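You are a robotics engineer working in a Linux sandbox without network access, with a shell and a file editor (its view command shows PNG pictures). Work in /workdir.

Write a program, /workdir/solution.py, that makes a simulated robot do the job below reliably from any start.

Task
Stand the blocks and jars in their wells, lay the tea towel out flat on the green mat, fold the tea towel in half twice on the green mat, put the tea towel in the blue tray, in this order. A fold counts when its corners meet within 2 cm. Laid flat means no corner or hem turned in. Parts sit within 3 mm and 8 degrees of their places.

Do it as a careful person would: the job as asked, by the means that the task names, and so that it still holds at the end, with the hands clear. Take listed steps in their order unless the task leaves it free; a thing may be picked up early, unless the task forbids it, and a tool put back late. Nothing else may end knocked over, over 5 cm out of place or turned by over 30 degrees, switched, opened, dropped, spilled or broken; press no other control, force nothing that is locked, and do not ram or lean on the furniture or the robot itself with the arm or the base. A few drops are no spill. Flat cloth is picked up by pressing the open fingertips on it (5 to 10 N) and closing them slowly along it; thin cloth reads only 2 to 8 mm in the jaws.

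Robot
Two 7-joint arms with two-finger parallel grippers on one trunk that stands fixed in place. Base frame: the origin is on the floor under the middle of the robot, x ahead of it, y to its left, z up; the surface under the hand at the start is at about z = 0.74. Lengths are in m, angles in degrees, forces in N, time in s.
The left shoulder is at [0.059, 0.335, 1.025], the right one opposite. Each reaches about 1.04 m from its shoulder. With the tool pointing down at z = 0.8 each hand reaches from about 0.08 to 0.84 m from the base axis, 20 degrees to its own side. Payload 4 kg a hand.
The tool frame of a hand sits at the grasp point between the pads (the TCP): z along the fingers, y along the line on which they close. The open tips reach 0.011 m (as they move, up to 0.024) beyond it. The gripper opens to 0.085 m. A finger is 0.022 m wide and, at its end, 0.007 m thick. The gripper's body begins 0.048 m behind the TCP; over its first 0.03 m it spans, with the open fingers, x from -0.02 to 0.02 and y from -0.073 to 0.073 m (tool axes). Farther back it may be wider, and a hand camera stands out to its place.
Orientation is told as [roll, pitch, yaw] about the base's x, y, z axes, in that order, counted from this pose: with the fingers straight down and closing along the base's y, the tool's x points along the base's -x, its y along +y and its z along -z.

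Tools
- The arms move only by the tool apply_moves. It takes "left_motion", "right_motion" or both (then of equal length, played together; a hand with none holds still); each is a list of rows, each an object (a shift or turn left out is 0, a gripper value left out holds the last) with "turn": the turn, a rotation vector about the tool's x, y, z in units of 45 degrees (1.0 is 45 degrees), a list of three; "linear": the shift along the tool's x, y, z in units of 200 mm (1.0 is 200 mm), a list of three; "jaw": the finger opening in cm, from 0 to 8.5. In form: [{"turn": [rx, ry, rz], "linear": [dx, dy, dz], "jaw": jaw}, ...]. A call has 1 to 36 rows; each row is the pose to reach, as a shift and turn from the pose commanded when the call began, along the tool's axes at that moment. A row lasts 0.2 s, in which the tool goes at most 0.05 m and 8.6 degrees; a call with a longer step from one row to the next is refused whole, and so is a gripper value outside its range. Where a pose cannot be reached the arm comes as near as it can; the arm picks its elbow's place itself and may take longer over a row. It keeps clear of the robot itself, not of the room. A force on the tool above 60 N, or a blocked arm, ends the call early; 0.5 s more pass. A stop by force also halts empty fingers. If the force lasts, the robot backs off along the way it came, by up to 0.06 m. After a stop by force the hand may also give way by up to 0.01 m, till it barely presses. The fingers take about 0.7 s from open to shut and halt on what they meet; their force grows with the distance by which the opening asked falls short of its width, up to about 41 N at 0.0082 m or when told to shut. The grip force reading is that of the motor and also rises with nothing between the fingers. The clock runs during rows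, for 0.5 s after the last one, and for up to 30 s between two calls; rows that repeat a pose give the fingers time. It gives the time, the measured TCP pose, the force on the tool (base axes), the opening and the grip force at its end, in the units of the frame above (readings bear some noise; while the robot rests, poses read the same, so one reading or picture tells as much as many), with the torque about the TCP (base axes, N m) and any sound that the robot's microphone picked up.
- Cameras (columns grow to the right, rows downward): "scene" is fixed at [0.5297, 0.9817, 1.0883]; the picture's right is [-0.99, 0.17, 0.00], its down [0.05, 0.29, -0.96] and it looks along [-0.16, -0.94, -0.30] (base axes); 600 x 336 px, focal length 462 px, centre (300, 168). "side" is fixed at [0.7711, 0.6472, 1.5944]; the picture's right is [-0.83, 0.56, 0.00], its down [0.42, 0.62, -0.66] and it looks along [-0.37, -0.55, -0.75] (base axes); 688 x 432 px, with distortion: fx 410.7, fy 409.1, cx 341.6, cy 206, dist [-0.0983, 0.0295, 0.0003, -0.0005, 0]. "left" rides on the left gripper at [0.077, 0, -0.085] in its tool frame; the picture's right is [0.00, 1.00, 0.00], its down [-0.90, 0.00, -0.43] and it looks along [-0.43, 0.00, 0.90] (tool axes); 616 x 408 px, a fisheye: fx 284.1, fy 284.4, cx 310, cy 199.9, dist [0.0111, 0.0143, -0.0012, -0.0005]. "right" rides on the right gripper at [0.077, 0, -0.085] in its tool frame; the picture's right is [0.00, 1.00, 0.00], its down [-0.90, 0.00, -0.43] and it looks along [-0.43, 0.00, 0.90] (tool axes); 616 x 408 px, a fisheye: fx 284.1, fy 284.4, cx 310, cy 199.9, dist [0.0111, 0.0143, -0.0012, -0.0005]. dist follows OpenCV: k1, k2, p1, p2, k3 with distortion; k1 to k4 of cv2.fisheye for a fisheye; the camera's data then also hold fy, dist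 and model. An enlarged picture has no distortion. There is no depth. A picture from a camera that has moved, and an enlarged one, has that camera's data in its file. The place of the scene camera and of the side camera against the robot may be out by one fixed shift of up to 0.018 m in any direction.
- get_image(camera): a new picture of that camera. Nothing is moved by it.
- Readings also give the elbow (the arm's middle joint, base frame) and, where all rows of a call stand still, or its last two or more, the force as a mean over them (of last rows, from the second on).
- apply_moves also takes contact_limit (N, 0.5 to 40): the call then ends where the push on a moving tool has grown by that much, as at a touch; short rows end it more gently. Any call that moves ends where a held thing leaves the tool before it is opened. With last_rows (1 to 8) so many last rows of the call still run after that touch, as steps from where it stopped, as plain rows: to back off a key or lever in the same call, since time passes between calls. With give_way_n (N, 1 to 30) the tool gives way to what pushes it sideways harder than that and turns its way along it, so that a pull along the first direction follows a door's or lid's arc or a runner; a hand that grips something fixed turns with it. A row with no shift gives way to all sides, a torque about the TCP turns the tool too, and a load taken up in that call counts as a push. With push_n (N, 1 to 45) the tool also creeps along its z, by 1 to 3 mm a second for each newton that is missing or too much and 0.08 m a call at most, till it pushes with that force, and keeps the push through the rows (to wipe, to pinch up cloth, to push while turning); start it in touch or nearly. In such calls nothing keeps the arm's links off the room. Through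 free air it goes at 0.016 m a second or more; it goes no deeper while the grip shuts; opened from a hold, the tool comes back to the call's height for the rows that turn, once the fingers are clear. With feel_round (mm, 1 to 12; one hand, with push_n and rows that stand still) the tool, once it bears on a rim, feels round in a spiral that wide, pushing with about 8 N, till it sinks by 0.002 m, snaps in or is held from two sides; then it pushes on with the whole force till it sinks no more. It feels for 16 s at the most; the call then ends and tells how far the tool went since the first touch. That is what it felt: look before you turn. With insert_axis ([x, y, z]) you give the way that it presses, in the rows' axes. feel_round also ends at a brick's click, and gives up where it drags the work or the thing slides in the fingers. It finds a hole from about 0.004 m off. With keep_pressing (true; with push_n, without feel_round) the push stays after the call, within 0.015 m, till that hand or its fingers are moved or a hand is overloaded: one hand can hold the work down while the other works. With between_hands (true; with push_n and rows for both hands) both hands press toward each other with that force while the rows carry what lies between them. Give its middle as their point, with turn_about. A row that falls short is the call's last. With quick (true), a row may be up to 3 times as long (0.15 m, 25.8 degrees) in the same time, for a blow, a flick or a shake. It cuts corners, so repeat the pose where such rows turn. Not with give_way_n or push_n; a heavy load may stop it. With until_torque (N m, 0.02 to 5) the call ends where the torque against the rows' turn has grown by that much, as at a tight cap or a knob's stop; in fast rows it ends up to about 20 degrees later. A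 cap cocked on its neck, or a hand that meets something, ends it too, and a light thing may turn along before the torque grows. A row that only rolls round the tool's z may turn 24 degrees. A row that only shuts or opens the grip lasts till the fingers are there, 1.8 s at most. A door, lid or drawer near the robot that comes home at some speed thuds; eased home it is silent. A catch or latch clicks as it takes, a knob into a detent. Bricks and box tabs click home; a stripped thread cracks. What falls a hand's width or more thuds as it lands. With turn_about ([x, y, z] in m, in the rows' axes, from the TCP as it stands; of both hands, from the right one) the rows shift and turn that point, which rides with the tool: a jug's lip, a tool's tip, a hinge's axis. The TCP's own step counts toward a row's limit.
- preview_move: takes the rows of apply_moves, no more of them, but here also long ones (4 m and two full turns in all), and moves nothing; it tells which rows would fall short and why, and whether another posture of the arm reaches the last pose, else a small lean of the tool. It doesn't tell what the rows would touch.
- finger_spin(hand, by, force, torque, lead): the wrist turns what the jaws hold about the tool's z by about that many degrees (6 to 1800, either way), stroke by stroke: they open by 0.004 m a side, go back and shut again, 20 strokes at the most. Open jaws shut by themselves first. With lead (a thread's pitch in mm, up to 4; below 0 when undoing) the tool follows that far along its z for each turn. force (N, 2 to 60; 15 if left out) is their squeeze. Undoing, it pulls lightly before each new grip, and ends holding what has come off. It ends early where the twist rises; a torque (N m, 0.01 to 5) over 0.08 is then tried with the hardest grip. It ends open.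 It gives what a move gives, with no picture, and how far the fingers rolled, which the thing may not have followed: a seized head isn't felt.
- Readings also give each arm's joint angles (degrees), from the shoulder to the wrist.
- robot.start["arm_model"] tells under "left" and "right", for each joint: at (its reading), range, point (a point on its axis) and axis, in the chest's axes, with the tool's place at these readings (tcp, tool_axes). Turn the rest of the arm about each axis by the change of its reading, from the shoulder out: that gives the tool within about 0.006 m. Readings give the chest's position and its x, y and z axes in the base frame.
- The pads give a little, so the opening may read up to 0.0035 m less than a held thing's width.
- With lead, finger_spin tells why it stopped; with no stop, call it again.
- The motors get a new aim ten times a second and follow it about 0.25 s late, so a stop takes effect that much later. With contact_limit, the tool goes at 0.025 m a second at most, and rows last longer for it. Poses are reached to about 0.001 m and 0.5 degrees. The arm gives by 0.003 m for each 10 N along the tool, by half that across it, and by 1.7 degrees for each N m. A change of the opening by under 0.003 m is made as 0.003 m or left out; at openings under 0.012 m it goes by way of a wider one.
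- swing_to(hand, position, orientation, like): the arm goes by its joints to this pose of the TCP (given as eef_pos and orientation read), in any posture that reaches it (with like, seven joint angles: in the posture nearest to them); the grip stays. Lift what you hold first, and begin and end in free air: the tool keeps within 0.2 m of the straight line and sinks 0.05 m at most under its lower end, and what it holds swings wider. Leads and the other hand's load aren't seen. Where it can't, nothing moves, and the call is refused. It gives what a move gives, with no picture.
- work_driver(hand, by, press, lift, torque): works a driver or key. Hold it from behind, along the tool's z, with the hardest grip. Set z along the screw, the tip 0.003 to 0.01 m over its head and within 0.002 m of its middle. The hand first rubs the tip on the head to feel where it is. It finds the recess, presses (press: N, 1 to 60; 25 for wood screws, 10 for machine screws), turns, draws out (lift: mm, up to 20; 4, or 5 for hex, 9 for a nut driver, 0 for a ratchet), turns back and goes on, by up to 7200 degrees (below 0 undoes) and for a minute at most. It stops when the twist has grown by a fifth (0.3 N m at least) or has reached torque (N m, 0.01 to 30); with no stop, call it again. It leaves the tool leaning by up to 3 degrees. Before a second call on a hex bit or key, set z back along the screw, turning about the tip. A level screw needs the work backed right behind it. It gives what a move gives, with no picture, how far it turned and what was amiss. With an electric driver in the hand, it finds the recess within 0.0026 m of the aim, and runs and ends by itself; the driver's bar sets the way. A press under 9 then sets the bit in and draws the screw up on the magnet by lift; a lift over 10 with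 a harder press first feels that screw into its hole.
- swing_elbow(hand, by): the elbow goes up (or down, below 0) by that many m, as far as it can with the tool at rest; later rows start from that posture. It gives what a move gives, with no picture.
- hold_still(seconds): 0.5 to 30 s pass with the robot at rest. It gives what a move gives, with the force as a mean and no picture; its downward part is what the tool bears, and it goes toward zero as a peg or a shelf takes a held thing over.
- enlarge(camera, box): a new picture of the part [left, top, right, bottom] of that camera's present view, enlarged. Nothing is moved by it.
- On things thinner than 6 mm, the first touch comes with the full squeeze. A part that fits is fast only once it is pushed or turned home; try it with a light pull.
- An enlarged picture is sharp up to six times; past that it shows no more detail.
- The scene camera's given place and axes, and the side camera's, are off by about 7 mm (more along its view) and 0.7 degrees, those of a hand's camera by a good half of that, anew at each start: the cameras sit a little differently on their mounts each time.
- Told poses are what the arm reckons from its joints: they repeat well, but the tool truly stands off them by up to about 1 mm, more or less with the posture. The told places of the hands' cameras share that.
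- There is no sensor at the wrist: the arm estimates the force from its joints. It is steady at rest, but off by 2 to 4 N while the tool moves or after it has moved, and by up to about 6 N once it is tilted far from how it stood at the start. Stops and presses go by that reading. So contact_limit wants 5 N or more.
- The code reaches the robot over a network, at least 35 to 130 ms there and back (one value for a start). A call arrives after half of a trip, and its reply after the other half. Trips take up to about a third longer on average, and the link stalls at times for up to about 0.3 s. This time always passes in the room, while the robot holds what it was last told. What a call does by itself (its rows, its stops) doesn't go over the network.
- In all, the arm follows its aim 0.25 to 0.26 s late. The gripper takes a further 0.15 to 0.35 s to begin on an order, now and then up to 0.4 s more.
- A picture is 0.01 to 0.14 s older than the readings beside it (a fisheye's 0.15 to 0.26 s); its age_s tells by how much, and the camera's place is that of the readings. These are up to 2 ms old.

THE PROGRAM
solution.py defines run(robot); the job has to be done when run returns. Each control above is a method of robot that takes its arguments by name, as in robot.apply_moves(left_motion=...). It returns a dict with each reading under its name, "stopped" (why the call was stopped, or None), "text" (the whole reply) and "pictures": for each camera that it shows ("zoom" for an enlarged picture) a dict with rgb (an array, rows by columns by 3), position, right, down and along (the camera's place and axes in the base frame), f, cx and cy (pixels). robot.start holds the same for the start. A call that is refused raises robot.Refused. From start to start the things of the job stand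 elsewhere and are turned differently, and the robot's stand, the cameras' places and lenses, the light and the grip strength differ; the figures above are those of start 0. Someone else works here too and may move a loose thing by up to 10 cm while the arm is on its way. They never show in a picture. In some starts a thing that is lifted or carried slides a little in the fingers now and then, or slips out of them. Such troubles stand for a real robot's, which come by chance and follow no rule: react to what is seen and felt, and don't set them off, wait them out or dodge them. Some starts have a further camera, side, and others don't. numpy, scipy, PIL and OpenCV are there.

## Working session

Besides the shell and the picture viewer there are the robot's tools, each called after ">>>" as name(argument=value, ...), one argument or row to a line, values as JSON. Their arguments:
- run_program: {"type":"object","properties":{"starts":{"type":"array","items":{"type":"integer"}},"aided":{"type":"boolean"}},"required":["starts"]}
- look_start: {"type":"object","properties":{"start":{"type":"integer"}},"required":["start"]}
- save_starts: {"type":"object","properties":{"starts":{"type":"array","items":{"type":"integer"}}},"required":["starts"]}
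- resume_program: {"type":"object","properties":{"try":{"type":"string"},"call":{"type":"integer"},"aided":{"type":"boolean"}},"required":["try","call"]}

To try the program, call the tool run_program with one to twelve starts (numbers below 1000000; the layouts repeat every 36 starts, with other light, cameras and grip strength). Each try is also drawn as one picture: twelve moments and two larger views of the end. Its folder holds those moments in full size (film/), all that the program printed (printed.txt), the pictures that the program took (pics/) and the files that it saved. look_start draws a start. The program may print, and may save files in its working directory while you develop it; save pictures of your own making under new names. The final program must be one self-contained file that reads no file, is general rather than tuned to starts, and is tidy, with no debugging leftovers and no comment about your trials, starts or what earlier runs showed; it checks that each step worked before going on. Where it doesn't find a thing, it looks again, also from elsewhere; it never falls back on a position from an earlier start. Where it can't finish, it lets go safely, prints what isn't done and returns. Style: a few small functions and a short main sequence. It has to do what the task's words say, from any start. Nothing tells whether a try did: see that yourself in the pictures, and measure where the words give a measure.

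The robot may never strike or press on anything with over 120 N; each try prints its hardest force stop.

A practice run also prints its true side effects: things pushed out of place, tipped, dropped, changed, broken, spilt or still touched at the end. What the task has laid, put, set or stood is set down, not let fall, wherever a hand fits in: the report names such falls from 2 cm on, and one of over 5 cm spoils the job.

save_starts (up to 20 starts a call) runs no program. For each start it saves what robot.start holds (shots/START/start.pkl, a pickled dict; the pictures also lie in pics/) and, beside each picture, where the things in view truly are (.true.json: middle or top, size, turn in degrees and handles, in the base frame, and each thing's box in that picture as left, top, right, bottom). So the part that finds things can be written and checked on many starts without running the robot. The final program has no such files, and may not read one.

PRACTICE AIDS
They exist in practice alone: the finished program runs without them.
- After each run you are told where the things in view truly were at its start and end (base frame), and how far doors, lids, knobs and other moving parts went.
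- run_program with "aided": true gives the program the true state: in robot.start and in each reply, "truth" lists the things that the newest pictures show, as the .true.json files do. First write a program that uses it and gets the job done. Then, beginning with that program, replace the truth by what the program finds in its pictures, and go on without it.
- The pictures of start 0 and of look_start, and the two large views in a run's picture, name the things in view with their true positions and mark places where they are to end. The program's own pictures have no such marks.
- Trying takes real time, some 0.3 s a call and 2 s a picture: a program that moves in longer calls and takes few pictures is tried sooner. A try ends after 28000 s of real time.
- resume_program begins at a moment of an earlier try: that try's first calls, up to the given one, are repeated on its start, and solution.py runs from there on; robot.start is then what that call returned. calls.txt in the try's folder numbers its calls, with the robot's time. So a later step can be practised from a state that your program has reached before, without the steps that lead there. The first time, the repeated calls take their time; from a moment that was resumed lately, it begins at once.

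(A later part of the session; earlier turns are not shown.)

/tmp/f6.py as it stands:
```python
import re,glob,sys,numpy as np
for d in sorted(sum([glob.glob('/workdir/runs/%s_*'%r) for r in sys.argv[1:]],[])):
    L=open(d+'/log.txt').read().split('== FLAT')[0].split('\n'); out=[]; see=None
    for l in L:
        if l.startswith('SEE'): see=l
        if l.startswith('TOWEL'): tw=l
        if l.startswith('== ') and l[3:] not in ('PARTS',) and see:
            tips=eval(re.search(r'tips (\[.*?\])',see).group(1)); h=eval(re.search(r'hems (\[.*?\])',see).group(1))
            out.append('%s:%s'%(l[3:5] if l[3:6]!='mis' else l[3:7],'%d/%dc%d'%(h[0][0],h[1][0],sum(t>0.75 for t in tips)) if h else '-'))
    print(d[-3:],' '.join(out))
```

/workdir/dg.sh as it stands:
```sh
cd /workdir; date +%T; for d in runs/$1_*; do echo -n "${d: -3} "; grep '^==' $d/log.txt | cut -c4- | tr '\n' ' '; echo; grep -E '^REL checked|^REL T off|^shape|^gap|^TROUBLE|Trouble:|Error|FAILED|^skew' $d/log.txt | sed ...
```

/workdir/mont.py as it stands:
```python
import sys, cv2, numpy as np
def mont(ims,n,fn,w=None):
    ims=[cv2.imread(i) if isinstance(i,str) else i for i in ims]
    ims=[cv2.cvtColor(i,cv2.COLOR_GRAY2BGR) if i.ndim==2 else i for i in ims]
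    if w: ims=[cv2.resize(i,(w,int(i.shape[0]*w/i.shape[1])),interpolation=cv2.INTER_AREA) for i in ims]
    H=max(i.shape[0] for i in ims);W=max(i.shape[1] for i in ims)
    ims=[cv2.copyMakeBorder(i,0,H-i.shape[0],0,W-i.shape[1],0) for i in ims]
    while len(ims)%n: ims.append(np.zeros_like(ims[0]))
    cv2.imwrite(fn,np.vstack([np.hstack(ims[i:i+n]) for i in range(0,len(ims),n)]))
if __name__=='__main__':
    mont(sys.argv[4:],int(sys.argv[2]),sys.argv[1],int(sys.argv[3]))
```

>>> run_program(
  starts=[248,253,264,245,261,279,249,251,259,226,242,274],
  aided=true,
)

```text
start 248: the program ran to its end; ended at 379 s after 185 calls; force stops 0; side effects: none; picture: runs/087_start248/film.png
truly, at the start (base frame, m): round printing block middle [0.468, 0.435, 0.769], turned -90.0 degrees; square printing block middle [0.341, 0.568, 0.769], turned 105.0 degrees; oblong printing block middle [0.42, 0.576, 0.769], turned -180.0 degrees; three-sided printing block middle [0.405, 0.429, 0.769], turned -29.0 degrees; six-sided printing block middle [0.463, 0.557, 0.769], turned -78.0 degrees; ink jar middle [0.45, 0.495, 0.77], turned 154.0 degrees; ink jar middle [0.316, 0.496, 0.752], turned 93.0 degrees; tea towel middle [0.513, 0.132, 0.759], its own corners [[0.535, -0.007, 0.741], [0.578, 0.121, 0.741], [0.445, 0.214, 0.741], [0.431, 0.088, 0.743]], 27% lying open; green mat top [0.503, 0.12, 0.74], turned -90.0 degrees; linen tray top [0.439, -0.227, 0.744], turned -87.0 degrees; printing set board middle [0.513, 0.495, 0.748], turned -90.0 degrees; printing block holder middle [0.598, 0.495, 0.758], turned -90.0 degrees; blue tray middle [0.439, -0.227, 0.755], turned -87.0 degrees
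truly, at the end (base frame, m): round printing block middle [0.468, 0.435, 0.769], turned -90.0 degrees; square printing block middle [0.341, 0.568, 0.769], turned 105.0 degrees; oblong printing block middle [0.42, 0.576, 0.769], turned -180.0 degrees; three-sided printing block middle [0.405, 0.429, 0.769], turned -29.0 degrees; six-sided printing block middle [0.463, 0.557, 0.769], turned -78.0 degrees; ink jar middle [0.45, 0.495, 0.77], turned 154.0 degrees; ink jar middle [0.316, 0.496, 0.752], turned 93.0 degrees; tea towel middle [0.439, -0.264, 0.753], its own corners [[0.354, -0.177, 0.752], [0.346, -0.186, 0.755], [0.345, -0.183, 0.748], [0.355, -0.182, 0.745]], 22% lying open; green mat top [0.503, 0.12, 0.74], turned -90.0 degrees; linen tray top [0.439, -0.227, 0.744], turned -87.0 degrees; printing set board middle [0.513, 0.495, 0.748], turned -90.0 degrees; printing block holder middle [0.598, 0.495, 0.758], turned -90.0 degrees; blue tray middle [0.439, -0.227, 0.755], turned -87.0 degrees; purple t-shirt middle [0.51, -0.78, 0.762], its own corners (two of the hem, then the upper outer ends) [[0.459, -0.803, 0.743], [0.514, -0.774, 0.742], [0.542, -0.842, 0.741], [0.466, -0.665, 0.741]], the middle of its top edge [0.555, -0.745, 0.742], 22% lying open

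start 253: the program ran to its end; ended at 369 s after 178 calls; force stops 0; side effects: none; picture: runs/087_start253/film.png
truly, at the start (base frame, m): round printing block middle [0.368, 0.435, 0.769], turned -90.0 degrees; square printing block middle [0.224, 0.579, 0.764], turned 111.0 degrees; oblong printing block middle [0.315, 0.454, 0.769], turned -106.0 degrees; three-sided printing block middle [0.251, 0.422, 0.769], turned 173.0 degrees; six-sided printing block middle [0.335, 0.606, 0.764], turned -56.0 degrees; ink jar middle [0.349, 0.543, 0.77], turned -133.0 degrees; ink jar middle [0.272, 0.51, 0.77], turned 5.0 degrees; tea towel middle [0.428, 0.127, 0.759], its own corners [[0.486, -0.002, 0.741], [0.491, 0.15, 0.742], [0.338, 0.188, 0.741], [0.368, 0.06, 0.745]], 25% lying open; green mat top [0.403, 0.12, 0.74], turned -90.0 degrees; linen tray top [0.331, -0.222, 0.744], turned -93.0 degrees; printing block holder middle [0.498, 0.495, 0.758], turned -90.0 degrees; printing set board middle [0.413, 0.495, 0.748], turned -90.0 degrees; blue tray middle [0.331, -0.222, 0.755], turned -93.0 degrees
truly, at the end (base frame, m): round printing block middle [0.368, 0.444, 0.769], turned -89.0 degrees; square printing block middle [0.221, 0.579, 0.764], turned 110.0 degrees; oblong printing block middle [0.315, 0.462, 0.769], turned -105.0 degrees; three-sided printing block middle [0.251, 0.428, 0.769], turned 175.0 degrees; six-sided printing block middle [0.334, 0.612, 0.765], turned -56.0 degrees; ink jar middle [0.347, 0.551, 0.77], turned -131.0 degrees; ink jar middle [0.27, 0.517, 0.77], turned 7.0 degrees; tea towel middle [0.482, 0.168, 0.741], its own corners [[0.33, -0.062, 0.742], [0.328, 0.386, 0.751], [0.637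, 0.399, 0.748], [0.631, -0.043, 0.748]], 99% lying open; green mat top [0.403, 0.12, 0.74], turned -90.0 degrees; linen tray top [0.331, -0.222, 0.744], turned -93.0 degrees; printing block holder middle [0.497, 0.507, 0.758], turned -89.0 degrees; printing set board middle [0.412, 0.505, 0.748], turned -89.0 degrees; blue tray middle [0.331, -0.222, 0.755], turned -93.0 degrees; purple t-shirt middle [0.41, -0.78, 0.762], its own corners (two of the hem, then the upper outer ends) [[0.359, -0.803, 0.743], [0.414, -0.774, 0.742], [0.442, -0.842, 0.741], [0.366, -0.665, 0.741]], the middle of its top edge [0.455, -0.745, 0.742], 22% lying open

start 264: the program ran to its end; ended at 419 s after 209 calls; force stops 0; side effects: none; picture: runs/087_start264/film.png
truly, at the start (base frame, m): round printing block middle [0.418, 0.435, 0.769], turned -90.0 degrees; square printing block middle [0.274, 0.587, 0.764], turned 61.0 degrees; oblong printing block middle [0.437, 0.497, 0.769], turned -61.0 degrees; three-sided printing block middle [0.324, 0.418, 0.769], turned 106.0 degrees; six-sided printing block middle [0.405, 0.603, 0.765], turned 132.0 degrees; ink jar middle [0.368, 0.495, 0.77], turned -90.0 degrees; ink jar middle [0.315, 0.495, 0.77], turned -90.0 degrees; tea towel middle [0.504, 0.149, 0.762], its own corners [[0.54, 0.007, 0.741], [0.554, 0.171, 0.741], [0.4, 0.222, 0.741], [0.529, 0.178, 0.821]], 21% lying open; green mat top [0.453, 0.12, 0.74], turned -90.0 degrees; linen tray top [0.382, -0.324, 0.744], turned -91.0 degrees; printing set board middle [0.463, 0.495, 0.748], turned -90.0 degrees; printing block holder middle [0.548, 0.495, 0.758], turned -90.0 degrees; blue tray middle [0.382, -0.324, 0.755], turned -91.0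 degrees
truly, at the end (base frame, m): round printing block middle [0.418, 0.435, 0.769], turned -90.0 degrees; square printing block middle [0.274, 0.587, 0.764], turned 61.0 degrees; oblong printing block middle [0.437, 0.497, 0.769], turned -61.0 degrees; three-sided printing block middle [0.324, 0.418, 0.769], turned 106.0 degrees; six-sided printing block middle [0.405, 0.603, 0.765], turned 132.0 degrees; ink jar middle [0.368, 0.495, 0.77], turned -90.0 degrees; ink jar middle [0.315, 0.495, 0.77], turned -90.0 degrees; tea towel middle [0.382, -0.384, 0.752], its own corners [[0.299, -0.323, 0.753], [0.29, -0.327, 0.748], [0.292, -0.33, 0.747], [0.301, -0.33, 0.745]], 16% lying open; green mat top [0.453, 0.12, 0.74], turned -90.0 degrees; linen tray top [0.382, -0.325, 0.744], turned -91.0 degrees; printing set board middle [0.463, 0.495, 0.748], turned -90.0 degrees; printing block holder middle [0.548, 0.495, 0.758], turned -90.0 degrees; blue tray middle [0.382, -0.325, 0.755], turned -91.0 degrees; purple t-shirt middle [0.46, -0.78, 0.762], its own corners (two of the hem, then the upper outer ends) [[0.409, -0.803, 0.743], [0.464, -0.774, 0.742], [0.492, -0.842, 0.741], [0.416, -0.665, 0.741]], the middle of its top edge [0.505, -0.745, 0.742], 22% lying open

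start 245: the program ran to its end; ended at 508 s after 257 calls; force stops 0; side effects: none; picture: runs/087_start245/film.png
truly, at the start (base frame, m): round printing block middle [0.518, 0.435, 0.769], turned -90.0 degrees; square printing block middle [0.376, 0.544, 0.765], turned -20.0 degrees; oblong printing block middle [0.513, 0.543, 0.769], turned 30.0 degrees; three-sided printing block middle [0.425, 0.404, 0.769], turned -152.0 degrees; six-sided printing block middle [0.459, 0.547, 0.769], turned 63.0 degrees; ink jar middle [0.43, 0.626, 0.752], turned -1.0 degrees; ink jar middle [0.415, 0.495, 0.77], turned -90.0 degrees; tea towel middle [0.61, 0.122, 0.761], its own corners [[0.632, -0.011, 0.741], [0.678, 0.135, 0.741], [0.537, 0.196, 0.741], [0.602, 0.039, 0.784]], 25% lying open; green mat top [0.553, 0.12, 0.74], turned -90.0 degrees; linen tray top [0.479, -0.332, 0.744], turned -90.0 degrees; printing set board middle [0.563, 0.495, 0.748], turned -90.0 degrees; printing block holder middle [0.648, 0.495, 0.758], turned -90.0 degrees
truly, at the end (base frame, m): round printing block middle [0.518, 0.435, 0.769], turned -90.0 degrees; square printing block middle [0.376, 0.544, 0.765], turned -20.0 degrees; oblong printing block middle [0.513, 0.543, 0.769], turned 30.0 degrees; three-sided printing block middle [0.425, 0.404, 0.769], turned -152.0 degrees; six-sided printing block middle [0.459, 0.547, 0.769], turned 63.0 degrees; ink jar middle [0.43, 0.626, 0.752], turned -1.0 degrees; ink jar middle [0.415, 0.495, 0.77], turned -90.0 degrees; tea towel middle [0.468, -0.367, 0.754], its own corners [[0.396, -0.281, 0.76], [0.391, -0.283, 0.763], [0.39, -0.277, 0.747], [0.394, -0.28, 0.745]], 20% lying open; green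 mat top [0.553, 0.12, 0.74], turned -90.0 degrees; linen tray top [0.479, -0.332, 0.744], turned -90.0 degrees; blue tray middle [0.479, -0.332, 0.755], turned -90.0 degrees; printing set board middle [0.563, 0.495, 0.748], turned -90.0 degrees; printing block holder middle [0.648, 0.495, 0.758], turned -90.0 degrees; purple t-shirt middle [0.56, -0.78, 0.762], its own corners (two of the hem, then the upper outer ends) [[0.51, -0.803, 0.743], [0.564, -0.774, 0.742], [0.593, -0.842, 0.741], [0.516, -0.665, 0.741]], the middle of its top edge [0.606, -0.745, 0.742], 22% lying open

start 261: the program ran to its end; ended at 442 s after 216 calls; force stops 0; side effects: none; picture: runs/087_start261/film.png
truly, at the start (base frame, m): round printing block middle [0.367, 0.415, 0.769], turned -134.0 degrees; square printing block middle [0.257, 0.543, 0.769], turned 34.0 degrees; oblong printing block middle [0.373, 0.495, 0.769], turned -82.0 degrees; three-sided printing block middle [0.246, 0.429, 0.769], turned -151.0 degrees; six-sided printing block middle [0.368, 0.584, 0.769], turned -163.0 degrees; ink jar middle [0.318, 0.495, 0.77], turned -90.0 degrees; ink jar middle [0.309, 0.589, 0.77], turned -3.0 degrees; tea towel middle [0.448, 0.142, 0.758], its own corners [[0.452, -0.008, 0.741], [0.509, 0.158, 0.741], [0.403, 0.249, 0.741], [0.387, 0.127, 0.743]], 27% lying open; green mat top [0.403, 0.12, 0.74], turned -90.0 degrees; linen tray top [0.344, -0.227, 0.744], turned -91.0 degrees; printing block holder middle [0.498, 0.495, 0.758], turned -90.0 degrees; printing set board middle [0.413, 0.495, 0.748], turned -90.0 degrees; blue tray middle [0.344, -0.227, 0.755], turned -91.0 degrees
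truly, at the end (base frame, m): round printing block middle [0.367, 0.415, 0.769], turned -134.0 degrees; square printing block middle [0.257, 0.543, 0.769], turned 34.0 degrees; oblong printing block middle [0.373, 0.495, 0.769], turned -82.0 degrees; three-sided printing block middle [0.246, 0.429, 0.769], turned -151.0 degrees; six-sided printing block middle [0.368, 0.584, 0.769], turned -163.0 degrees; ink jar middle [0.318, 0.495, 0.77], turned -90.0 degrees; ink jar middle [0.309, 0.589, 0.77], turned -3.0 degrees; tea towel middle [0.4, 0.153, 0.741], its own corners [[0.556, -0.077, 0.741], [0.56, 0.375, 0.746], [0.249, 0.383, 0.741], [0.256, -0.059, 0.741]], 100% lying open; green mat top [0.403, 0.12, 0.74], turned -90.0 degrees; linen tray top [0.344, -0.227, 0.744], turned -91.0 degrees; printing block holder middle [0.498, 0.495, 0.758], turned -90.0 degrees; printing set board middle [0.413, 0.495, 0.748], turned -90.0 degrees; blue tray middle [0.344, -0.227, 0.755], turned -91.0 degrees; purple t-shirt middle [0.41, -0.78, 0.762], its own corners (two of the hem, then the upper outer ends) [[0.359, -0.803, 0.743], [0.414, -0.774, 0.742], [0.442, -0.842, 0.741], [0.366, -0.665, 0.741]], the middle of its top edge [0.455, -0.745, 0.742], 22% lying open
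Trying again: the right hand has no cloth.

start 279: the program ran to its end; ended at 571 s after 300 calls; force stops 0; side effects: none; picture: runs/087_start279/film.png
truly, at the start (base frame, m): round printing block middle [0.406, 0.449, 0.769], turned -77.0 degrees; square printing block middle [0.357, 0.58, 0.769], turned -54.0 degrees; oblong printing block middle [0.423, 0.495, 0.769], turned -82.0 degrees; three-sided printing block middle [0.334, 0.443, 0.769], turned 160.0 degrees; six-sided printing block middle [0.423, 0.579, 0.769], turned 79.0 degrees; ink jar middle [0.368, 0.495, 0.77], turned -90.0 degrees; ink jar middle [0.299, 0.51, 0.77], turned -29.0 degrees; tea towel middle [0.512, 0.172, 0.759], its own corners [[0.504, 0.032, 0.741], [0.576, 0.154, 0.742], [0.461, 0.269, 0.741], [0.418, 0.153, 0.741]], 27% lying open; green mat top [0.453, 0.12, 0.74], turned -90.0 degrees; linen tray top [0.389, -0.283, 0.744], turned -84.0 degrees; printing set board middle [0.463, 0.495, 0.748], turned -90.0 degrees; printing block holder middle [0.548, 0.495, 0.758], turned -90.0 degrees; blue tray middle [0.389, -0.283, 0.755], turned -84.0 degrees
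truly, at the end (base frame, m): round printing block middle [0.406, 0.449, 0.769], turned -77.0 degrees; square printing block middle [0.357, 0.58, 0.769], turned -54.0 degrees; oblong printing block middle [0.423, 0.495, 0.769], turned -82.0 degrees; three-sided printing block middle [0.334, 0.443, 0.769], turned 160.0 degrees; six-sided printing block middle [0.423, 0.579, 0.769], turned 79.0 degrees; ink jar middle [0.368, 0.495, 0.77], turned -90.0 degrees; ink jar middle [0.299, 0.51, 0.77], turned -29.0 degrees; tea towel middle [0.396, -0.332, 0.753], its own corners [[0.299, -0.293, 0.753], [0.291, -0.281, 0.748], [0.294, -0.282, 0.747], [0.3, -0.281, 0.745]], 20% lying open; green mat top [0.453, 0.12, 0.74], turned -90.0 degrees; linen tray top [0.39, -0.283, 0.744], turned -84.0 degrees; printing set board middle [0.463, 0.495, 0.748], turned -90.0 degrees; printing block holder middle [0.548, 0.495, 0.758], turned -90.0 degrees; blue tray middle [0.39, -0.283, 0.755], turned -84.0 degrees; purple t-shirt middle [0.46, -0.78, 0.762], its own corners (two of the hem, then the upper outer ends) [[0.409, -0.803, 0.743], [0.464, -0.774, 0.742], [0.492, -0.842, 0.741], [0.416, -0.665, 0.741]], the middle of its top edge [0.505, -0.745, 0.742], 22% lying open

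start 249: the program ran to its end; ended at 511 s after 263 calls; force stops 0; side effects: none; picture: runs/087_start249/film.png
truly, at the start (base frame, m): round printing block middle [0.483, 0.288, 0.765], turned 69.0 degrees; square printing block middle [0.385, 0.481, 0.769], turned -114.0 degrees; oblong printing block middle [0.473, 0.395, 0.769], turned -82.0 degrees; three-sided printing block middle [0.376, 0.308, 0.769], turned -167.0 degrees; six-sided printing block middle [0.463, 0.457, 0.769], turned -78.0 degrees; ink jar middle [0.418, 0.395, 0.77], turned -90.0 degrees; ink jar middle [0.365, 0.395, 0.77], turned -90.0 degrees; tea towel middle [0.469, 0.108, 0.762], its own corners [[0.491, -0.036, 0.741], [0.529, 0.124, 0.741], [0.395, 0.206, 0.741], [0.418, 0.057, 0.742]], 22% lying open; green mat top [0.503, 0.02, 0.74], turned -90.0 degrees; linen tray top [0.423, -0.388, 0.744], turned -91.0 degrees; printing set board middle [0.513, 0.395, 0.748], turned -90.0 degrees; printing block holder middle [0.598, 0.395, 0.758], turned -90.0 degrees
truly, at the end (base frame, m): round printing block middle [0.483, 0.288, 0.765], turned 69.0 degrees; square printing block middle [0.385, 0.481, 0.769], turned -114.0 degrees; oblong printing block middle [0.473, 0.395, 0.769], turned -82.0 degrees; three-sided printing block middle [0.376, 0.308, 0.769], turned -167.0 degrees; six-sided printing block middle [0.463, 0.457, 0.769], turned -78.0 degrees; ink jar middle [0.418, 0.395, 0.77], turned -90.0 degrees; ink jar middle [0.365, 0.395, 0.77], turned -90.0 degrees; tea towel middle [0.426, -0.371, 0.749], its own corners [[0.364, -0.262, 0.752], [0.349, -0.269, 0.745], [0.371, -0.252, 0.746], [0.37, -0.251, 0.745]], 27% lying open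; green mat top [0.503, 0.02, 0.74], turned -90.0 degrees; linen tray top [0.423, -0.388, 0.744], turned -91.0 degrees; blue tray middle [0.423, -0.388, 0.755], turned -91.0 degrees; printing set board middle [0.513, 0.395, 0.748], turned -90.0 degrees; printing block holder middle [0.598, 0.395, 0.758], turned -90.0 degrees

start 251: the program ran to its end; ended at 404 s after 208 calls; force stops 0; side effects: none; picture: runs/087_start251/film.png
truly, at the start (base frame, m): round printing block middle [0.368, 0.385, 0.769], turned -90.0 degrees; square printing block middle [0.254, 0.523, 0.769], turned 44.0 degrees; oblong printing block middle [0.373, 0.445, 0.769], turned -82.0 degrees; three-sided printing block middle [0.26, 0.367, 0.769], turned -54.0 degrees; six-sided printing block middle [0.346, 0.531, 0.769], turned -37.0 degrees; ink jar middle [0.318, 0.445, 0.77], turned -90.0 degrees; ink jar middle [0.265, 0.445, 0.77], turned -90.0 degrees; tea towel middle [0.393, 0.086, 0.759], its own corners [[0.43, -0.038, 0.741], [0.459, 0.116, 0.741], [0.321, 0.171, 0.741], [0.36, -0.006, 0.744]], 27% lying open; green mat top [0.403, 0.07, 0.74], turned -90.0 degrees; linen tray top [0.337, -0.287, 0.744], turned -92.0 degrees; printing set board middle [0.413, 0.445, 0.748], turned -90.0 degrees; printing block holder middle [0.498, 0.445, 0.758], turned -90.0 degrees
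truly, at the end (base frame, m): round printing block middle [0.368, 0.385, 0.769], turned -90.0 degrees; square printing block middle [0.254, 0.523, 0.769], turned 44.0 degrees; oblong printing block middle [0.373, 0.445, 0.769], turned -82.0 degrees; three-sided printing block middle [0.26, 0.367, 0.769], turned -54.0 degrees; six-sided printing block middle [0.346, 0.531, 0.769], turned -37.0 degrees; ink jar middle [0.318, 0.445, 0.77], turned -90.0 degrees; ink jar middle [0.265, 0.445, 0.77], turned -90.0 degrees; tea towel middle [0.338, -0.259, 0.749], its own corners [[0.27, -0.159, 0.758], [0.268, -0.148, 0.748], [0.268, -0.149, 0.747], [0.277, -0.149, 0.745]], 25% lying open; green mat top [0.403, 0.07, 0.74], turned -90.0 degrees; linen tray top [0.337, -0.287, 0.744], turned -92.0 degrees; printing block holder middle [0.498, 0.445, 0.758], turned -90.0 degrees; printing set board middle [0.413, 0.445, 0.748], turned -90.0 degrees; blue tray middle [0.337, -0.287, 0.755], turned -92.0 degrees

start 259: the program ran to its end; ended at 402 s after 207 calls; force stops 0; side effects: none; picture: runs/087_start259/film.png
truly, at the start (base frame, m): round printing block middle [0.457, 0.418, 0.769], turned -142.0 degrees; square printing block middle [0.378, 0.557, 0.769], turned -70.0 degrees; oblong printing block middle [0.473, 0.495, 0.769], turned -82.0 degrees; three-sided printing block middle [0.396, 0.446, 0.769], turned 175.0 degrees; six-sided printing block middle [0.463, 0.557, 0.769], turned -78.0 degrees; ink jar middle [0.362, 0.375, 0.752], turned 0.0 degrees; ink jar middle [0.391, 0.494, 0.77], turned -126.0 degrees; tea towel middle [0.542, 0.165, 0.76], its own corners [[0.561, 0.021, 0.741], [0.602, 0.187, 0.741],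 [0.487, 0.256, 0.741], [0.476, 0.145, 0.741]], 26% lying open; green mat top [0.503, 0.12, 0.74], turned -90.0 degrees; linen tray top [0.436, -0.308, 0.744], turned -90.0 degrees; printing set board middle [0.513, 0.495, 0.748], turned -90.0 degrees; printing block holder middle [0.598, 0.495, 0.758], turned -90.0 degrees; blue tray middle [0.436, -0.308, 0.755], turned -90.0 degrees
truly, at the end (base frame, m): round printing block middle [0.457, 0.419, 0.769], turned -142.0 degrees; square printing block middle [0.378, 0.558, 0.769], turned -70.0 degrees; oblong printing block middle [0.473, 0.496, 0.769], turned -82.0 degrees; three-sided printing block middle [0.396, 0.448, 0.769], turned 175.0 degrees; six-sided printing block middle [0.463, 0.558, 0.769], turned -78.0 degrees; ink jar middle [0.31, 0.381, 0.752], turned 179.0 degrees; ink jar middle [0.391, 0.495, 0.77], turned -126.0 degrees; tea towel middle [0.437, -0.281, 0.749], its own corners [[0.357, -0.179, 0.749], [0.36, -0.171, 0.75], [0.368, -0.171, 0.746], [0.377, -0.171, 0.745]], 25% lying open; green mat top [0.503, 0.12, 0.74], turned -90.0 degrees; linen tray top [0.436, -0.308, 0.744], turned -90.0 degrees; printing set board middle [0.513, 0.496, 0.748], turned -90.0 degrees; blue tray middle [0.436, -0.308, 0.755], turned -90.0 degrees; printing block holder middle [0.598, 0.495, 0.758], turned -90.0 degrees; purple t-shirt middle [0.51, -0.78, 0.762], its own corners (two of the hem, then the upper outer ends) [[0.459, -0.803, 0.743], [0.514, -0.774, 0.742], [0.542, -0.842, 0.741], [0.466, -0.665, 0.741]], the middle of its top edge [0.555, -0.745, 0.742], 22% lying open

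start 226: the program ran to its end; ended at 472 s after 257 calls; force stops 0; side effects: none; picture: runs/087_start226/film.png
truly, at the start (base frame, m): round printing block middle [0.496, 0.375, 0.769], turned -91.0 degrees; square printing block middle [0.391, 0.532, 0.769], turned -111.0 degrees; oblong printing block middle [0.523, 0.445, 0.769], turned -82.0 degrees; three-sided printing block middle [0.44, 0.389, 0.769], turned 54.0 degrees; six-sided printing block middle [0.482, 0.554, 0.765], turned -87.0 degrees; ink jar middle [0.545, 0.507, 0.77], turned 98.0 degrees; ink jar middle [0.395, 0.442, 0.77], turned -15.0 degrees; tea towel middle [0.529, 0.127, 0.761], its own corners [[0.584, -0.001, 0.741], [0.591, 0.135, 0.742], [0.438, 0.196, 0.741], [0.463, 0.069, 0.741]], 25% lying open; green mat top [0.553, 0.07, 0.74], turned -90.0 degrees; linen tray top [0.491, -0.356, 0.744], turned -94.0 degrees; printing set board middle [0.563, 0.445, 0.748], turned -90.0 degrees; blue tray middle [0.491, -0.356, 0.755], turned -94.0 degrees; printing block holder middle [0.648, 0.445, 0.758], turned -90.0 degrees
truly, at the end (base frame, m): round printing block middle [0.496, 0.375, 0.769], turned -91.0 degrees; square printing block middle [0.391, 0.532, 0.769], turned -111.0 degrees; oblong printing block middle [0.523, 0.445, 0.769], turned -82.0 degrees; three-sided printing block middle [0.44, 0.389, 0.769], turned 54.0 degrees; six-sided printing block middle [0.482, 0.554, 0.765], turned -87.0 degrees; ink jar middle [0.545, 0.507, 0.77], turned 98.0 degrees; ink jar middle [0.395, 0.442, 0.77], turned -15.0 degrees; tea towel middle [0.492, -0.326, 0.749], its own corners [[0.425, -0.223, 0.756], [0.424, -0.216, 0.755], [0.428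, -0.215, 0.747], [0.434, -0.215, 0.745]], 25% lying open; green mat top [0.553, 0.07, 0.74], turned -90.0 degrees; linen tray top [0.491, -0.356, 0.744], turned -94.0 degrees; blue tray middle [0.491, -0.356, 0.755], turned -94.0 degrees; printing set board middle [0.563, 0.445, 0.748], turned -90.0 degrees; printing block holder middle [0.648, 0.445, 0.758], turned -90.0 degrees

start 242: the program ran to its end; ended at 478 s after 221 calls; force stops 0; side effects: none; picture: runs/087_start242/film.png
truly, at the start (base frame, m): round printing block middle [0.524, 0.454, 0.769], turned -62.0 degrees; square printing block middle [0.396, 0.605, 0.769], turned -177.0 degrees; oblong printing block middle [0.381, 0.454, 0.767], turned -59.0 degrees; three-sided printing block middle [0.457, 0.456, 0.769], turned -119.0 degrees; six-sided printing block middle [0.513, 0.607, 0.769], turned -78.0 degrees; ink jar middle [0.468, 0.545, 0.77], turned -90.0 degrees; ink jar middle [0.352, 0.519, 0.752], turned 86.0 degrees; tea towel middle [0.62, 0.198, 0.761], its own corners [[0.67, 0.061, 0.741], [0.679, 0.222, 0.741], [0.539, 0.269, 0.741], [0.627, 0.149, 0.796]], 23% lying open; green mat top [0.553, 0.17, 0.74], turned -90.0 degrees; linen tray top [0.484, -0.229, 0.744], turned -86.0 degrees; printing set board middle [0.563, 0.545, 0.748], turned -90.0 degrees; printing block holder middle [0.648, 0.545, 0.758], turned -90.0 degrees; blue tray middle [0.484, -0.229, 0.755], turned -86.0 degrees
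truly, at the end (base frame, m): round printing block middle [0.524, 0.454, 0.769], turned -62.0 degrees; square printing block middle [0.396, 0.605, 0.769], turned -177.0 degrees; oblong printing block middle [0.381, 0.454, 0.767], turned -59.0 degrees; three-sided printing block middle [0.457, 0.456, 0.769], turned -119.0 degrees; six-sided printing block middle [0.513, 0.607, 0.769], turned -78.0 degrees; ink jar middle [0.468, 0.545, 0.77], turned -90.0 degrees; ink jar middle [0.352, 0.519, 0.752], turned 86.0 degrees; tea towel middle [0.557, 0.17, 0.741], its own corners [[0.716, 0.398, 0.741], [0.717, -0.056, 0.743], [0.403, -0.056, 0.741], [0.402, 0.395, 0.752]], 100% lying open; green mat top [0.553, 0.17, 0.74], turned -90.0 degrees; linen tray top [0.484, -0.229, 0.744], turned -86.0 degrees; printing set board middle [0.563, 0.545, 0.748], turned -90.0 degrees; blue tray middle [0.484, -0.229, 0.755], turned -86.0 degrees; printing block holder middle [0.648, 0.545, 0.758], turned -90.0 degrees; purple t-shirt middle [0.56, -0.73, 0.762], its own corners (two of the hem, then the upper outer ends) [[0.51, -0.753, 0.743], [0.564, -0.724, 0.742], [0.593, -0.792, 0.741], [0.516, -0.615, 0.741]], the middle of its top edge [0.605, -0.695, 0.742], 22% lying open
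Trying again: the right hand has no cloth.
Trying again: the arm did not arrive (fell short).

start 274: the program ran to its end; ended at 422 s after 192 calls; force stops 0; side effects: none; picture: runs/087_start274/film.png
truly, at the start (base frame, m): round printing block middle [0.568, 0.335, 0.769], turned -90.0 degrees; square printing block middle [0.516, 0.38, 0.769], turned -60.0 degrees; oblong printing block middle [0.573, 0.395, 0.769], turned -82.0 degrees; three-sided printing block middle [0.449, 0.316, 0.769], turned 36.0 degrees; six-sided printing block middle [0.584, 0.504, 0.765], turned -136.0 degrees; ink jar middle [0.572, 0.436, 0.77], turned 118.0 degrees; ink jar middle [0.465, 0.395, 0.77], turned -90.0 degrees; tea towel middle [0.67, 0.123, 0.76], its own corners [[0.652, -0.009, 0.741], [0.728, 0.104, 0.742], [0.623, 0.228, 0.741], [0.599, 0.097, 0.741]], 24% lying open; green mat top [0.603, 0.02, 0.74], turned -90.0 degrees; linen tray top [0.535, -0.434, 0.744], turned -86.0 degrees; printing set board middle [0.613, 0.395, 0.748], turned -90.0 degrees; printing block holder middle [0.698, 0.395, 0.758], turned -90.0 degrees
truly, at the end (base frame, m): round printing block middle [0.568, 0.335, 0.769], turned -90.0 degrees; square printing block middle [0.516, 0.38, 0.769], turned -60.0 degrees; oblong printing block middle [0.573, 0.395, 0.769], turned -82.0 degrees; three-sided printing block middle [0.449, 0.316, 0.769], turned 36.0 degrees; six-sided printing block middle [0.584, 0.504, 0.765], turned -136.0 degrees; ink jar middle [0.572, 0.436, 0.77], turned 118.0 degrees; ink jar middle [0.465, 0.395, 0.77], turned -90.0 degrees; tea towel middle [0.597, 0.009, 0.741], its own corners [[0.75, -0.221, 0.741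], [0.763, 0.229, 0.742], [0.448, 0.243, 0.741], [0.467, -0.188, 0.746]], 99% lying open; green mat top [0.603, 0.02, 0.74], turned -90.0 degrees; linen tray top [0.535, -0.434, 0.744], turned -86.0 degrees; blue tray middle [0.535, -0.434, 0.755], turned -86.0 degrees; printing set board middle [0.613, 0.395, 0.748], turned -90.0 degrees; printing block holder middle [0.698, 0.395, 0.758], turned -90.0 degrees
```

```bash
cd /workdir; for d in runs/087_*; do echo "${d: -3} $(head -1 $d/log.txt | grep -o "'lean.*") $(grep '^==' $d/log.txt | cut -c4- | tr '\n' ' ')"; sed -n '/^== FOLD1/,$p' $d/log.txt | grep -E '^REL (checked|T rim|T off|T evened|T slid)|^gap|^END|^TROUBLE|Error|^tray shift' | sed -e 's/ w [0-9. ]*$//' -e 's/^REL //' -e 's/\(\.[0-9]\)[0-9]*/\1/g' -e 's/\.0\b//g' -e 's/, / /g' | awk '/^T slid/{printf " SLID %s",$3;next} /^(gap|tray|END)/{printf " %s",$0;next}{printf "\n   %s",$0}'; echo; done; python3 /tmp/f6.py 087
```

```text
226 'lean': 0, 'back': 0.11} PARTS pull slide slide FLAT FOLD1 FOLD2 

   checked [[4 2 12] [-6 2 12] [-2 0 2] [2 -4 0]] at [386 97] spread 16 gap [3.1 12.5] END 0 0 3.6 END 0 0 8.7 tray shift [1 0]
   T rim [[2 -3 11] [-4 3 13] [-1 2 2] [4 -2 0]] at [431 -76] spread 16 tray shift [1 0]
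   T off [[-4 -12 16] [-3 2 17] [1 4 6] [7 4 4]] at [423 -236] spread 23 gap [15.8 5.3] SLID 13
   T evened [[-4 -12 16] [-4 2 17] [1 4 6] [7 4 4]] at [426 -222] spread 23 gap [15.7 5.2] SLID 13
   T evened [[-4 -7 16] [-4 2 15] [0 3 8] [6 3 4]] at [428 -218] spread 19 gap [10.5 6.2] SLID 8
   T evened [[-3 -6 15] [-4 1 14] [0 2 6] [6 2 4]] at [428 -217] spread 16
   TROUBLE the towel does not lie folded in the tray
242 'lean': 0, 'back': 0.11} PARTS mishap pull mishap pull pull slide slide 

245 'lean': 1, 'back': 0.11} PARTS pull slide slide slide relay FLAT FOLD1 FOLD2 

   checked [[10 -1 14] [-3 -4 18] [-2 7 1] [-4 -3 0]] at [387 99] spread 20 gap [10.6 12] END 0 0 3.6 END 0 0 6.8 tray shift [0 0]
   T rim [[5 -1 14] [-1 -3 17] [-1 7 2] [-2 -3 0]] at [398 -118] spread 18 tray shift [0 1]
   T off [[3 -1 19] [-2 -3 22] [-3 3 6] [1 0 4]] at [393 -280] spread 18 gap [50.5 63.4]
   TROUBLE the tray's rim is in the way
248 'lean': 1, 'back': 0.06} PARTS pull slide FLAT FOLD1 FOLD2 

   checked [[2 -2 8] [-6 0 10] [-1 5 4] [5 -3 1]] at [330 174] spread 15 gap [9.5 10.3] END 0 0 7.7 tray shift [0 -0]
   T rim [[3 0 7] [-6 -1 9] [-2 4 3] [5 -3 1]] at [346 -5] spread 14 tray shift [0 -0]
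   T off [[4 5 11] [-4 -4 15] [-6 -1 7] [4 0 4]] at [350 -176] spread 14 gap [1.6 13.8] SLID -14
   T evened [[4 5 11] [-4 -4 14] [-5 -1 7] [5 0 4]] at [350 -182] spread 14 gap [2.6 14.3]
   TROUBLE the towel does not lie folded in the tray
249 'lean': 0, 'back': 0.06} PARTS pull pull relay slide slide FLAT FOLD1 FOLD2 

   checked [[3 -5 7] [-12 -4 0] [7 10 0] [3 -1 1]] at [332 98] spread 24 gap [12.4 13.2] END 0 0 7.2 tray shift [1 -0]
   T rim [[2 -8 7] [-12 -6 0] [8 12 0] [2 2 1]] at [362 -100] spread 28 tray shift [1 -0]
   T off [[0 -10 12] [-14 -12 4] [8 10 6] [6 10 4]] at [362 -282] spread 30 gap [16.8 13.3] SLID 14
   T evened [[0 -8 11] [-14 -12 4] [8 9 6] [7 10 4]] at [362 -269] spread 30 gap [18.3 14.3] SLID 16
   T evened [[1 -6 10] [-15 -12 4] [8 8 6] [7 10 4]] at [363 -262] spread 31 gap [16.6 15.1] SLID 14
   T evened [[0 -4 11] [-14 -10 4] [8 6 5] [6 8 4]] at [364 -258] spread 28
   TROUBLE the towel does not lie folded in the tray
251 'lean': 0, 'back': 0.06} PARTS pull slide FLAT FOLD1 FOLD2 DONE 

   checked [[8 1 6] [-4 3 2] [-5 -1 1] [2 -2 0]] at [266 111] spread 14 gap [0.4 6.7] END 0 0 8.8 tray shift [0 -0]
   T rim [[3 -6 6] [-2 4 2] [-4 2 1] [3 0 0]] at [270 6] spread 13 tray shift [0 -0]
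   T off [[-1 -12 9] [-2 3 7] [-3 2 5] [6 6 5]] at [269 -175] spread 20 gap [13.7 2.2] SLID 11
   T evened [[-1 -12 9] [-2 4 7] [-3 2 5] [7 6 5]] at [269 -164] spread 21 gap [14.3 2] SLID 12
   T evened [[-2 -12 9] [-2 4 7] [-3 2 5] [6 6 5]] at [270 -154] spread 19 gap [13.1 2.2] SLID 11
   T evened [[-1 -8 17] [-3 3 7] [-3 2 6] [6 2 4]] at [271 -151] spread 18 gap [8.5 2.7]
253 'lean': 1, 'back': 0.06} PARTS pull relay miss turn miss miss relay 

259 'lean': 0, 'back': 0.06} PARTS pull slide FLAT FOLD1 FOLD2 

   checked [[-4 -1 5] [-6 3 4] [2 2 1] [8 -3 0]] at [332 95] spread 17 gap [4.8 3.6] END 0 0 8.6 tray shift [0 -0]
   T rim [[-5 -6 5] [-7 2 4] [2 4 1] [9 0 0]] at [353 -20] spread 17 tray shift [0 -1]
   T off [[-10 -13 7] [-5 4 9] [4 4 6] [12 6 4]] at [363 -197] spread 29 gap [15 0.4] SLID 13
   T evened [[-11 -13 7] [-5 4 9] [3 4 6] [12 5 4]] at [364 -184] spread 29 gap [15 0.3] SLID 13
   T evened [[-11 -10 8] [-5 4 9] [3 4 6] [12 4 4]] at [364 -176] spread 27 gap [11.7 2.1] SLID 9
   T evened [[-8 -6 8] [-6 2 9] [2 2 5] [12 2 4]] at [366 -173] spread 22
   TROUBLE the towel does not lie folded in the tray
261 'lean': 1, 'back': 0.11} PARTS mishap pull pull slide slide relay slide 

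264 'lean': 1, 'back': 0.06} PARTS pull slide FLAT FOLD1 FOLD2 

   checked [[4 1 11] [-6 2 2] [-4 -1 2] [5 -3 0]] at [314 97] spread 13 gap [3.2 8.3] END 0 0 3.2 END 0 0 6.3 tray shift [-1 -0]
   T rim [[4 4 6] [-6 2 2] [-4 -2 1] [6 -4 0]] at [303 -126] spread 13 tray shift [0 2]
   T off [[4 5 12] [-5 1 7] [-3 -3 6] [5 -2 4]] at [297 -315] spread 12 gap [-1.5 10.5] SLID -14
   T evened [[4 4 12] [-6 0 7] [-4 -2 6] [6 -2 4]] at [296 -328] spread 12 gap [-9.2 10]
   TROUBLE the towel does not lie folded in the tray
274 'lean': 0, 'back': 0.11} PARTS pull pull slide slide relay slide slide 

279 'lean': 1, 'back': 0.11} PARTS pull slide slide relay slide slide wipe FLAT FOLD1 FOLD2 

   checked [[4 1 9] [-5 1 4] [-1 0 2] [2 -2 0]] at [316 125] spread 10 gap [2.8 7] END 0 0 10.9 END 0 0 5.6 tray shift [0 0]
   T rim [[0 -10 6] [-4 4 3] [0 3 2] [3 2 0]] at [288 -80] spread 15 tray shift [0 0]
   T off [[2 -9 12] [-5 3 7] [-2 3 6] [4 3 4]] at [300 -269] spread 15 gap [-2.5 3.5] SLID -14
   T evened [[3 -9 12] [-5 3 7] [-2 2 6] [4 3 4]] at [296 -284] spread 15 gap [-1.7 5.1]
   TROUBLE the towel does not lie folded in the tray
226 pu:3/9c4 sl:2/7c4 sl:1/8c4
242 mish:- pu:- mish:- pu:- pu:12/11c3 sl:0/11c4 sl:12/6c3
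245 pu:3/16c4 sl:2/16c4 sl:4/10c4 sl:2/14c3 re:5/9c4
248 pu:3/9c4 sl:1/8c4
249 pu:- pu:86/26c2 re:3/12c4 sl:1/11c4 sl:1/7c4
251 pu:4/7c4 sl:3/6c4
253 pu:30/10c3 re:30/29c2 miss:35/31c2 tu:51/23c2 miss:47/29c1 miss:45/38c1 re:7/12c3
259 pu:3/9c4 sl:1/8c4
261 mish:- pu:- pu:18/18c2 sl:23/9c2 sl:22/9c2 re:12/15c3 sl:12/9c3
264 pu:3/8c4 sl:3/7c4
274 pu:- pu:18/9c3 sl:22/8c3 sl:21/8c3 re:21/8c3 sl:20/8c3 sl:20/8c3
279 pu:4/8c4 sl:12/8c3 sl:12/6c3 re:12/7c3 sl:12/7c3 sl:12/6c3 wi:2/6c4
```

```bash
cd /workdir; f=""; for s in 248 264 245 279; do d=runs/087_start$s; grep -E '^REL T (rim|down|off)|^END|^TRAY' $d/log.txt | tail -6 | cut -c1-140; n=$(grep -B3 '^REL T rim' $d/log.txt | grep '^#' | tail -1 | cut -d' ' -f2); L=$(ls $d/s*.jpg | awk -v n=$n -F'/s' '{k=substr($NF,1,3)+0; if(k>=n) print}' | head -2); T=$(ls $d/t*.jpg | awk -v n=$n -F'/t' '{k=substr($NF,1,3)+0; if(k>=n) print}' | head -1); f="$f $L $T"; done; python3 mont.py v/m.png 3 520 $f
```

```text
TRAY [0.4369, -0.2262] 2.8155 0.2133 0.2782
END 0.012 0.056 7.7
REL T rim [[3 0 7] [-6 -1 9] [-2 4 3] [5 -3 1]] at [346, -5] spread 14 w 85.1 3.2
REL T down [[4 4 12] [-4 -4 15] [-5 0 7] [4 0 4]] at [350, -178] spread 14 w 85.1 3.2
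REL T off [[4 5 11] [-4 -4 15] [-6 -1 7] [4 0 4]] at [350, -176] spread 14 w 85.1 66.5
TRAY [0.4367, -0.226] 2.8624 0.2132 0.278
END 0.012 0.056 3.2
END 0.0 0.076 6.3
REL T rim [[4 4 6] [-6 2 2] [-4 -2 1] [6 -4 0]] at [303, -126] spread 13 w 84.8 4.8
REL T down [[4 5 12] [-5 1 7] [-3 -3 6] [5 -3 4]] at [300, -296] spread 12 w 84.8 5.3
REL T off [[4 5 12] [-5 1 7] [-3 -3 6] [5 -2 4]] at [297, -315] spread 12 w 84.8 66.4
TRAY [0.3794, -0.3226] -0.8551 0.2122 0.2767
END 0.012 0.056 3.6
END 0.0 0.076 6.8
REL T rim [[5 -1 14] [-1 -3 17] [-1 7 2] [-2 -3 0]] at [398, -118] spread 18 w 85.2 5.2
REL T down [[2 -6 19] [-1 -2 23] [-3 5 6] [1 2 4]] at [392, -282] spread 20 w 85.2 4.8
REL T off [[3 -1 19] [-2 -3 22] [-3 3 6] [1 0 4]] at [393, -280] spread 18 w 85.2 65.7
TRAY [0.4775, -0.3322] 0.3494 0.2113 0.2754
END 0.012 0.056 10.9
END 0.0 0.076 5.6
REL T rim [[0 -10 6] [-4 4 3] [0 3 2] [3 2 0]] at [288, -80] spread 15 w 85.2 5.3
REL T down [[2 -10 11] [-4 4 7] [-1 3 6] [4 4 4]] at [303, -250] spread 16 w 85.2 5.3
REL T off [[2 -9 12] [-5 3 7] [-2 3 6] [4 3 4]] at [300, -269] spread 15 w 85.2 66.5
TRAY [0.3886, -0.2828] 5.5873 0.2134 0.278
```

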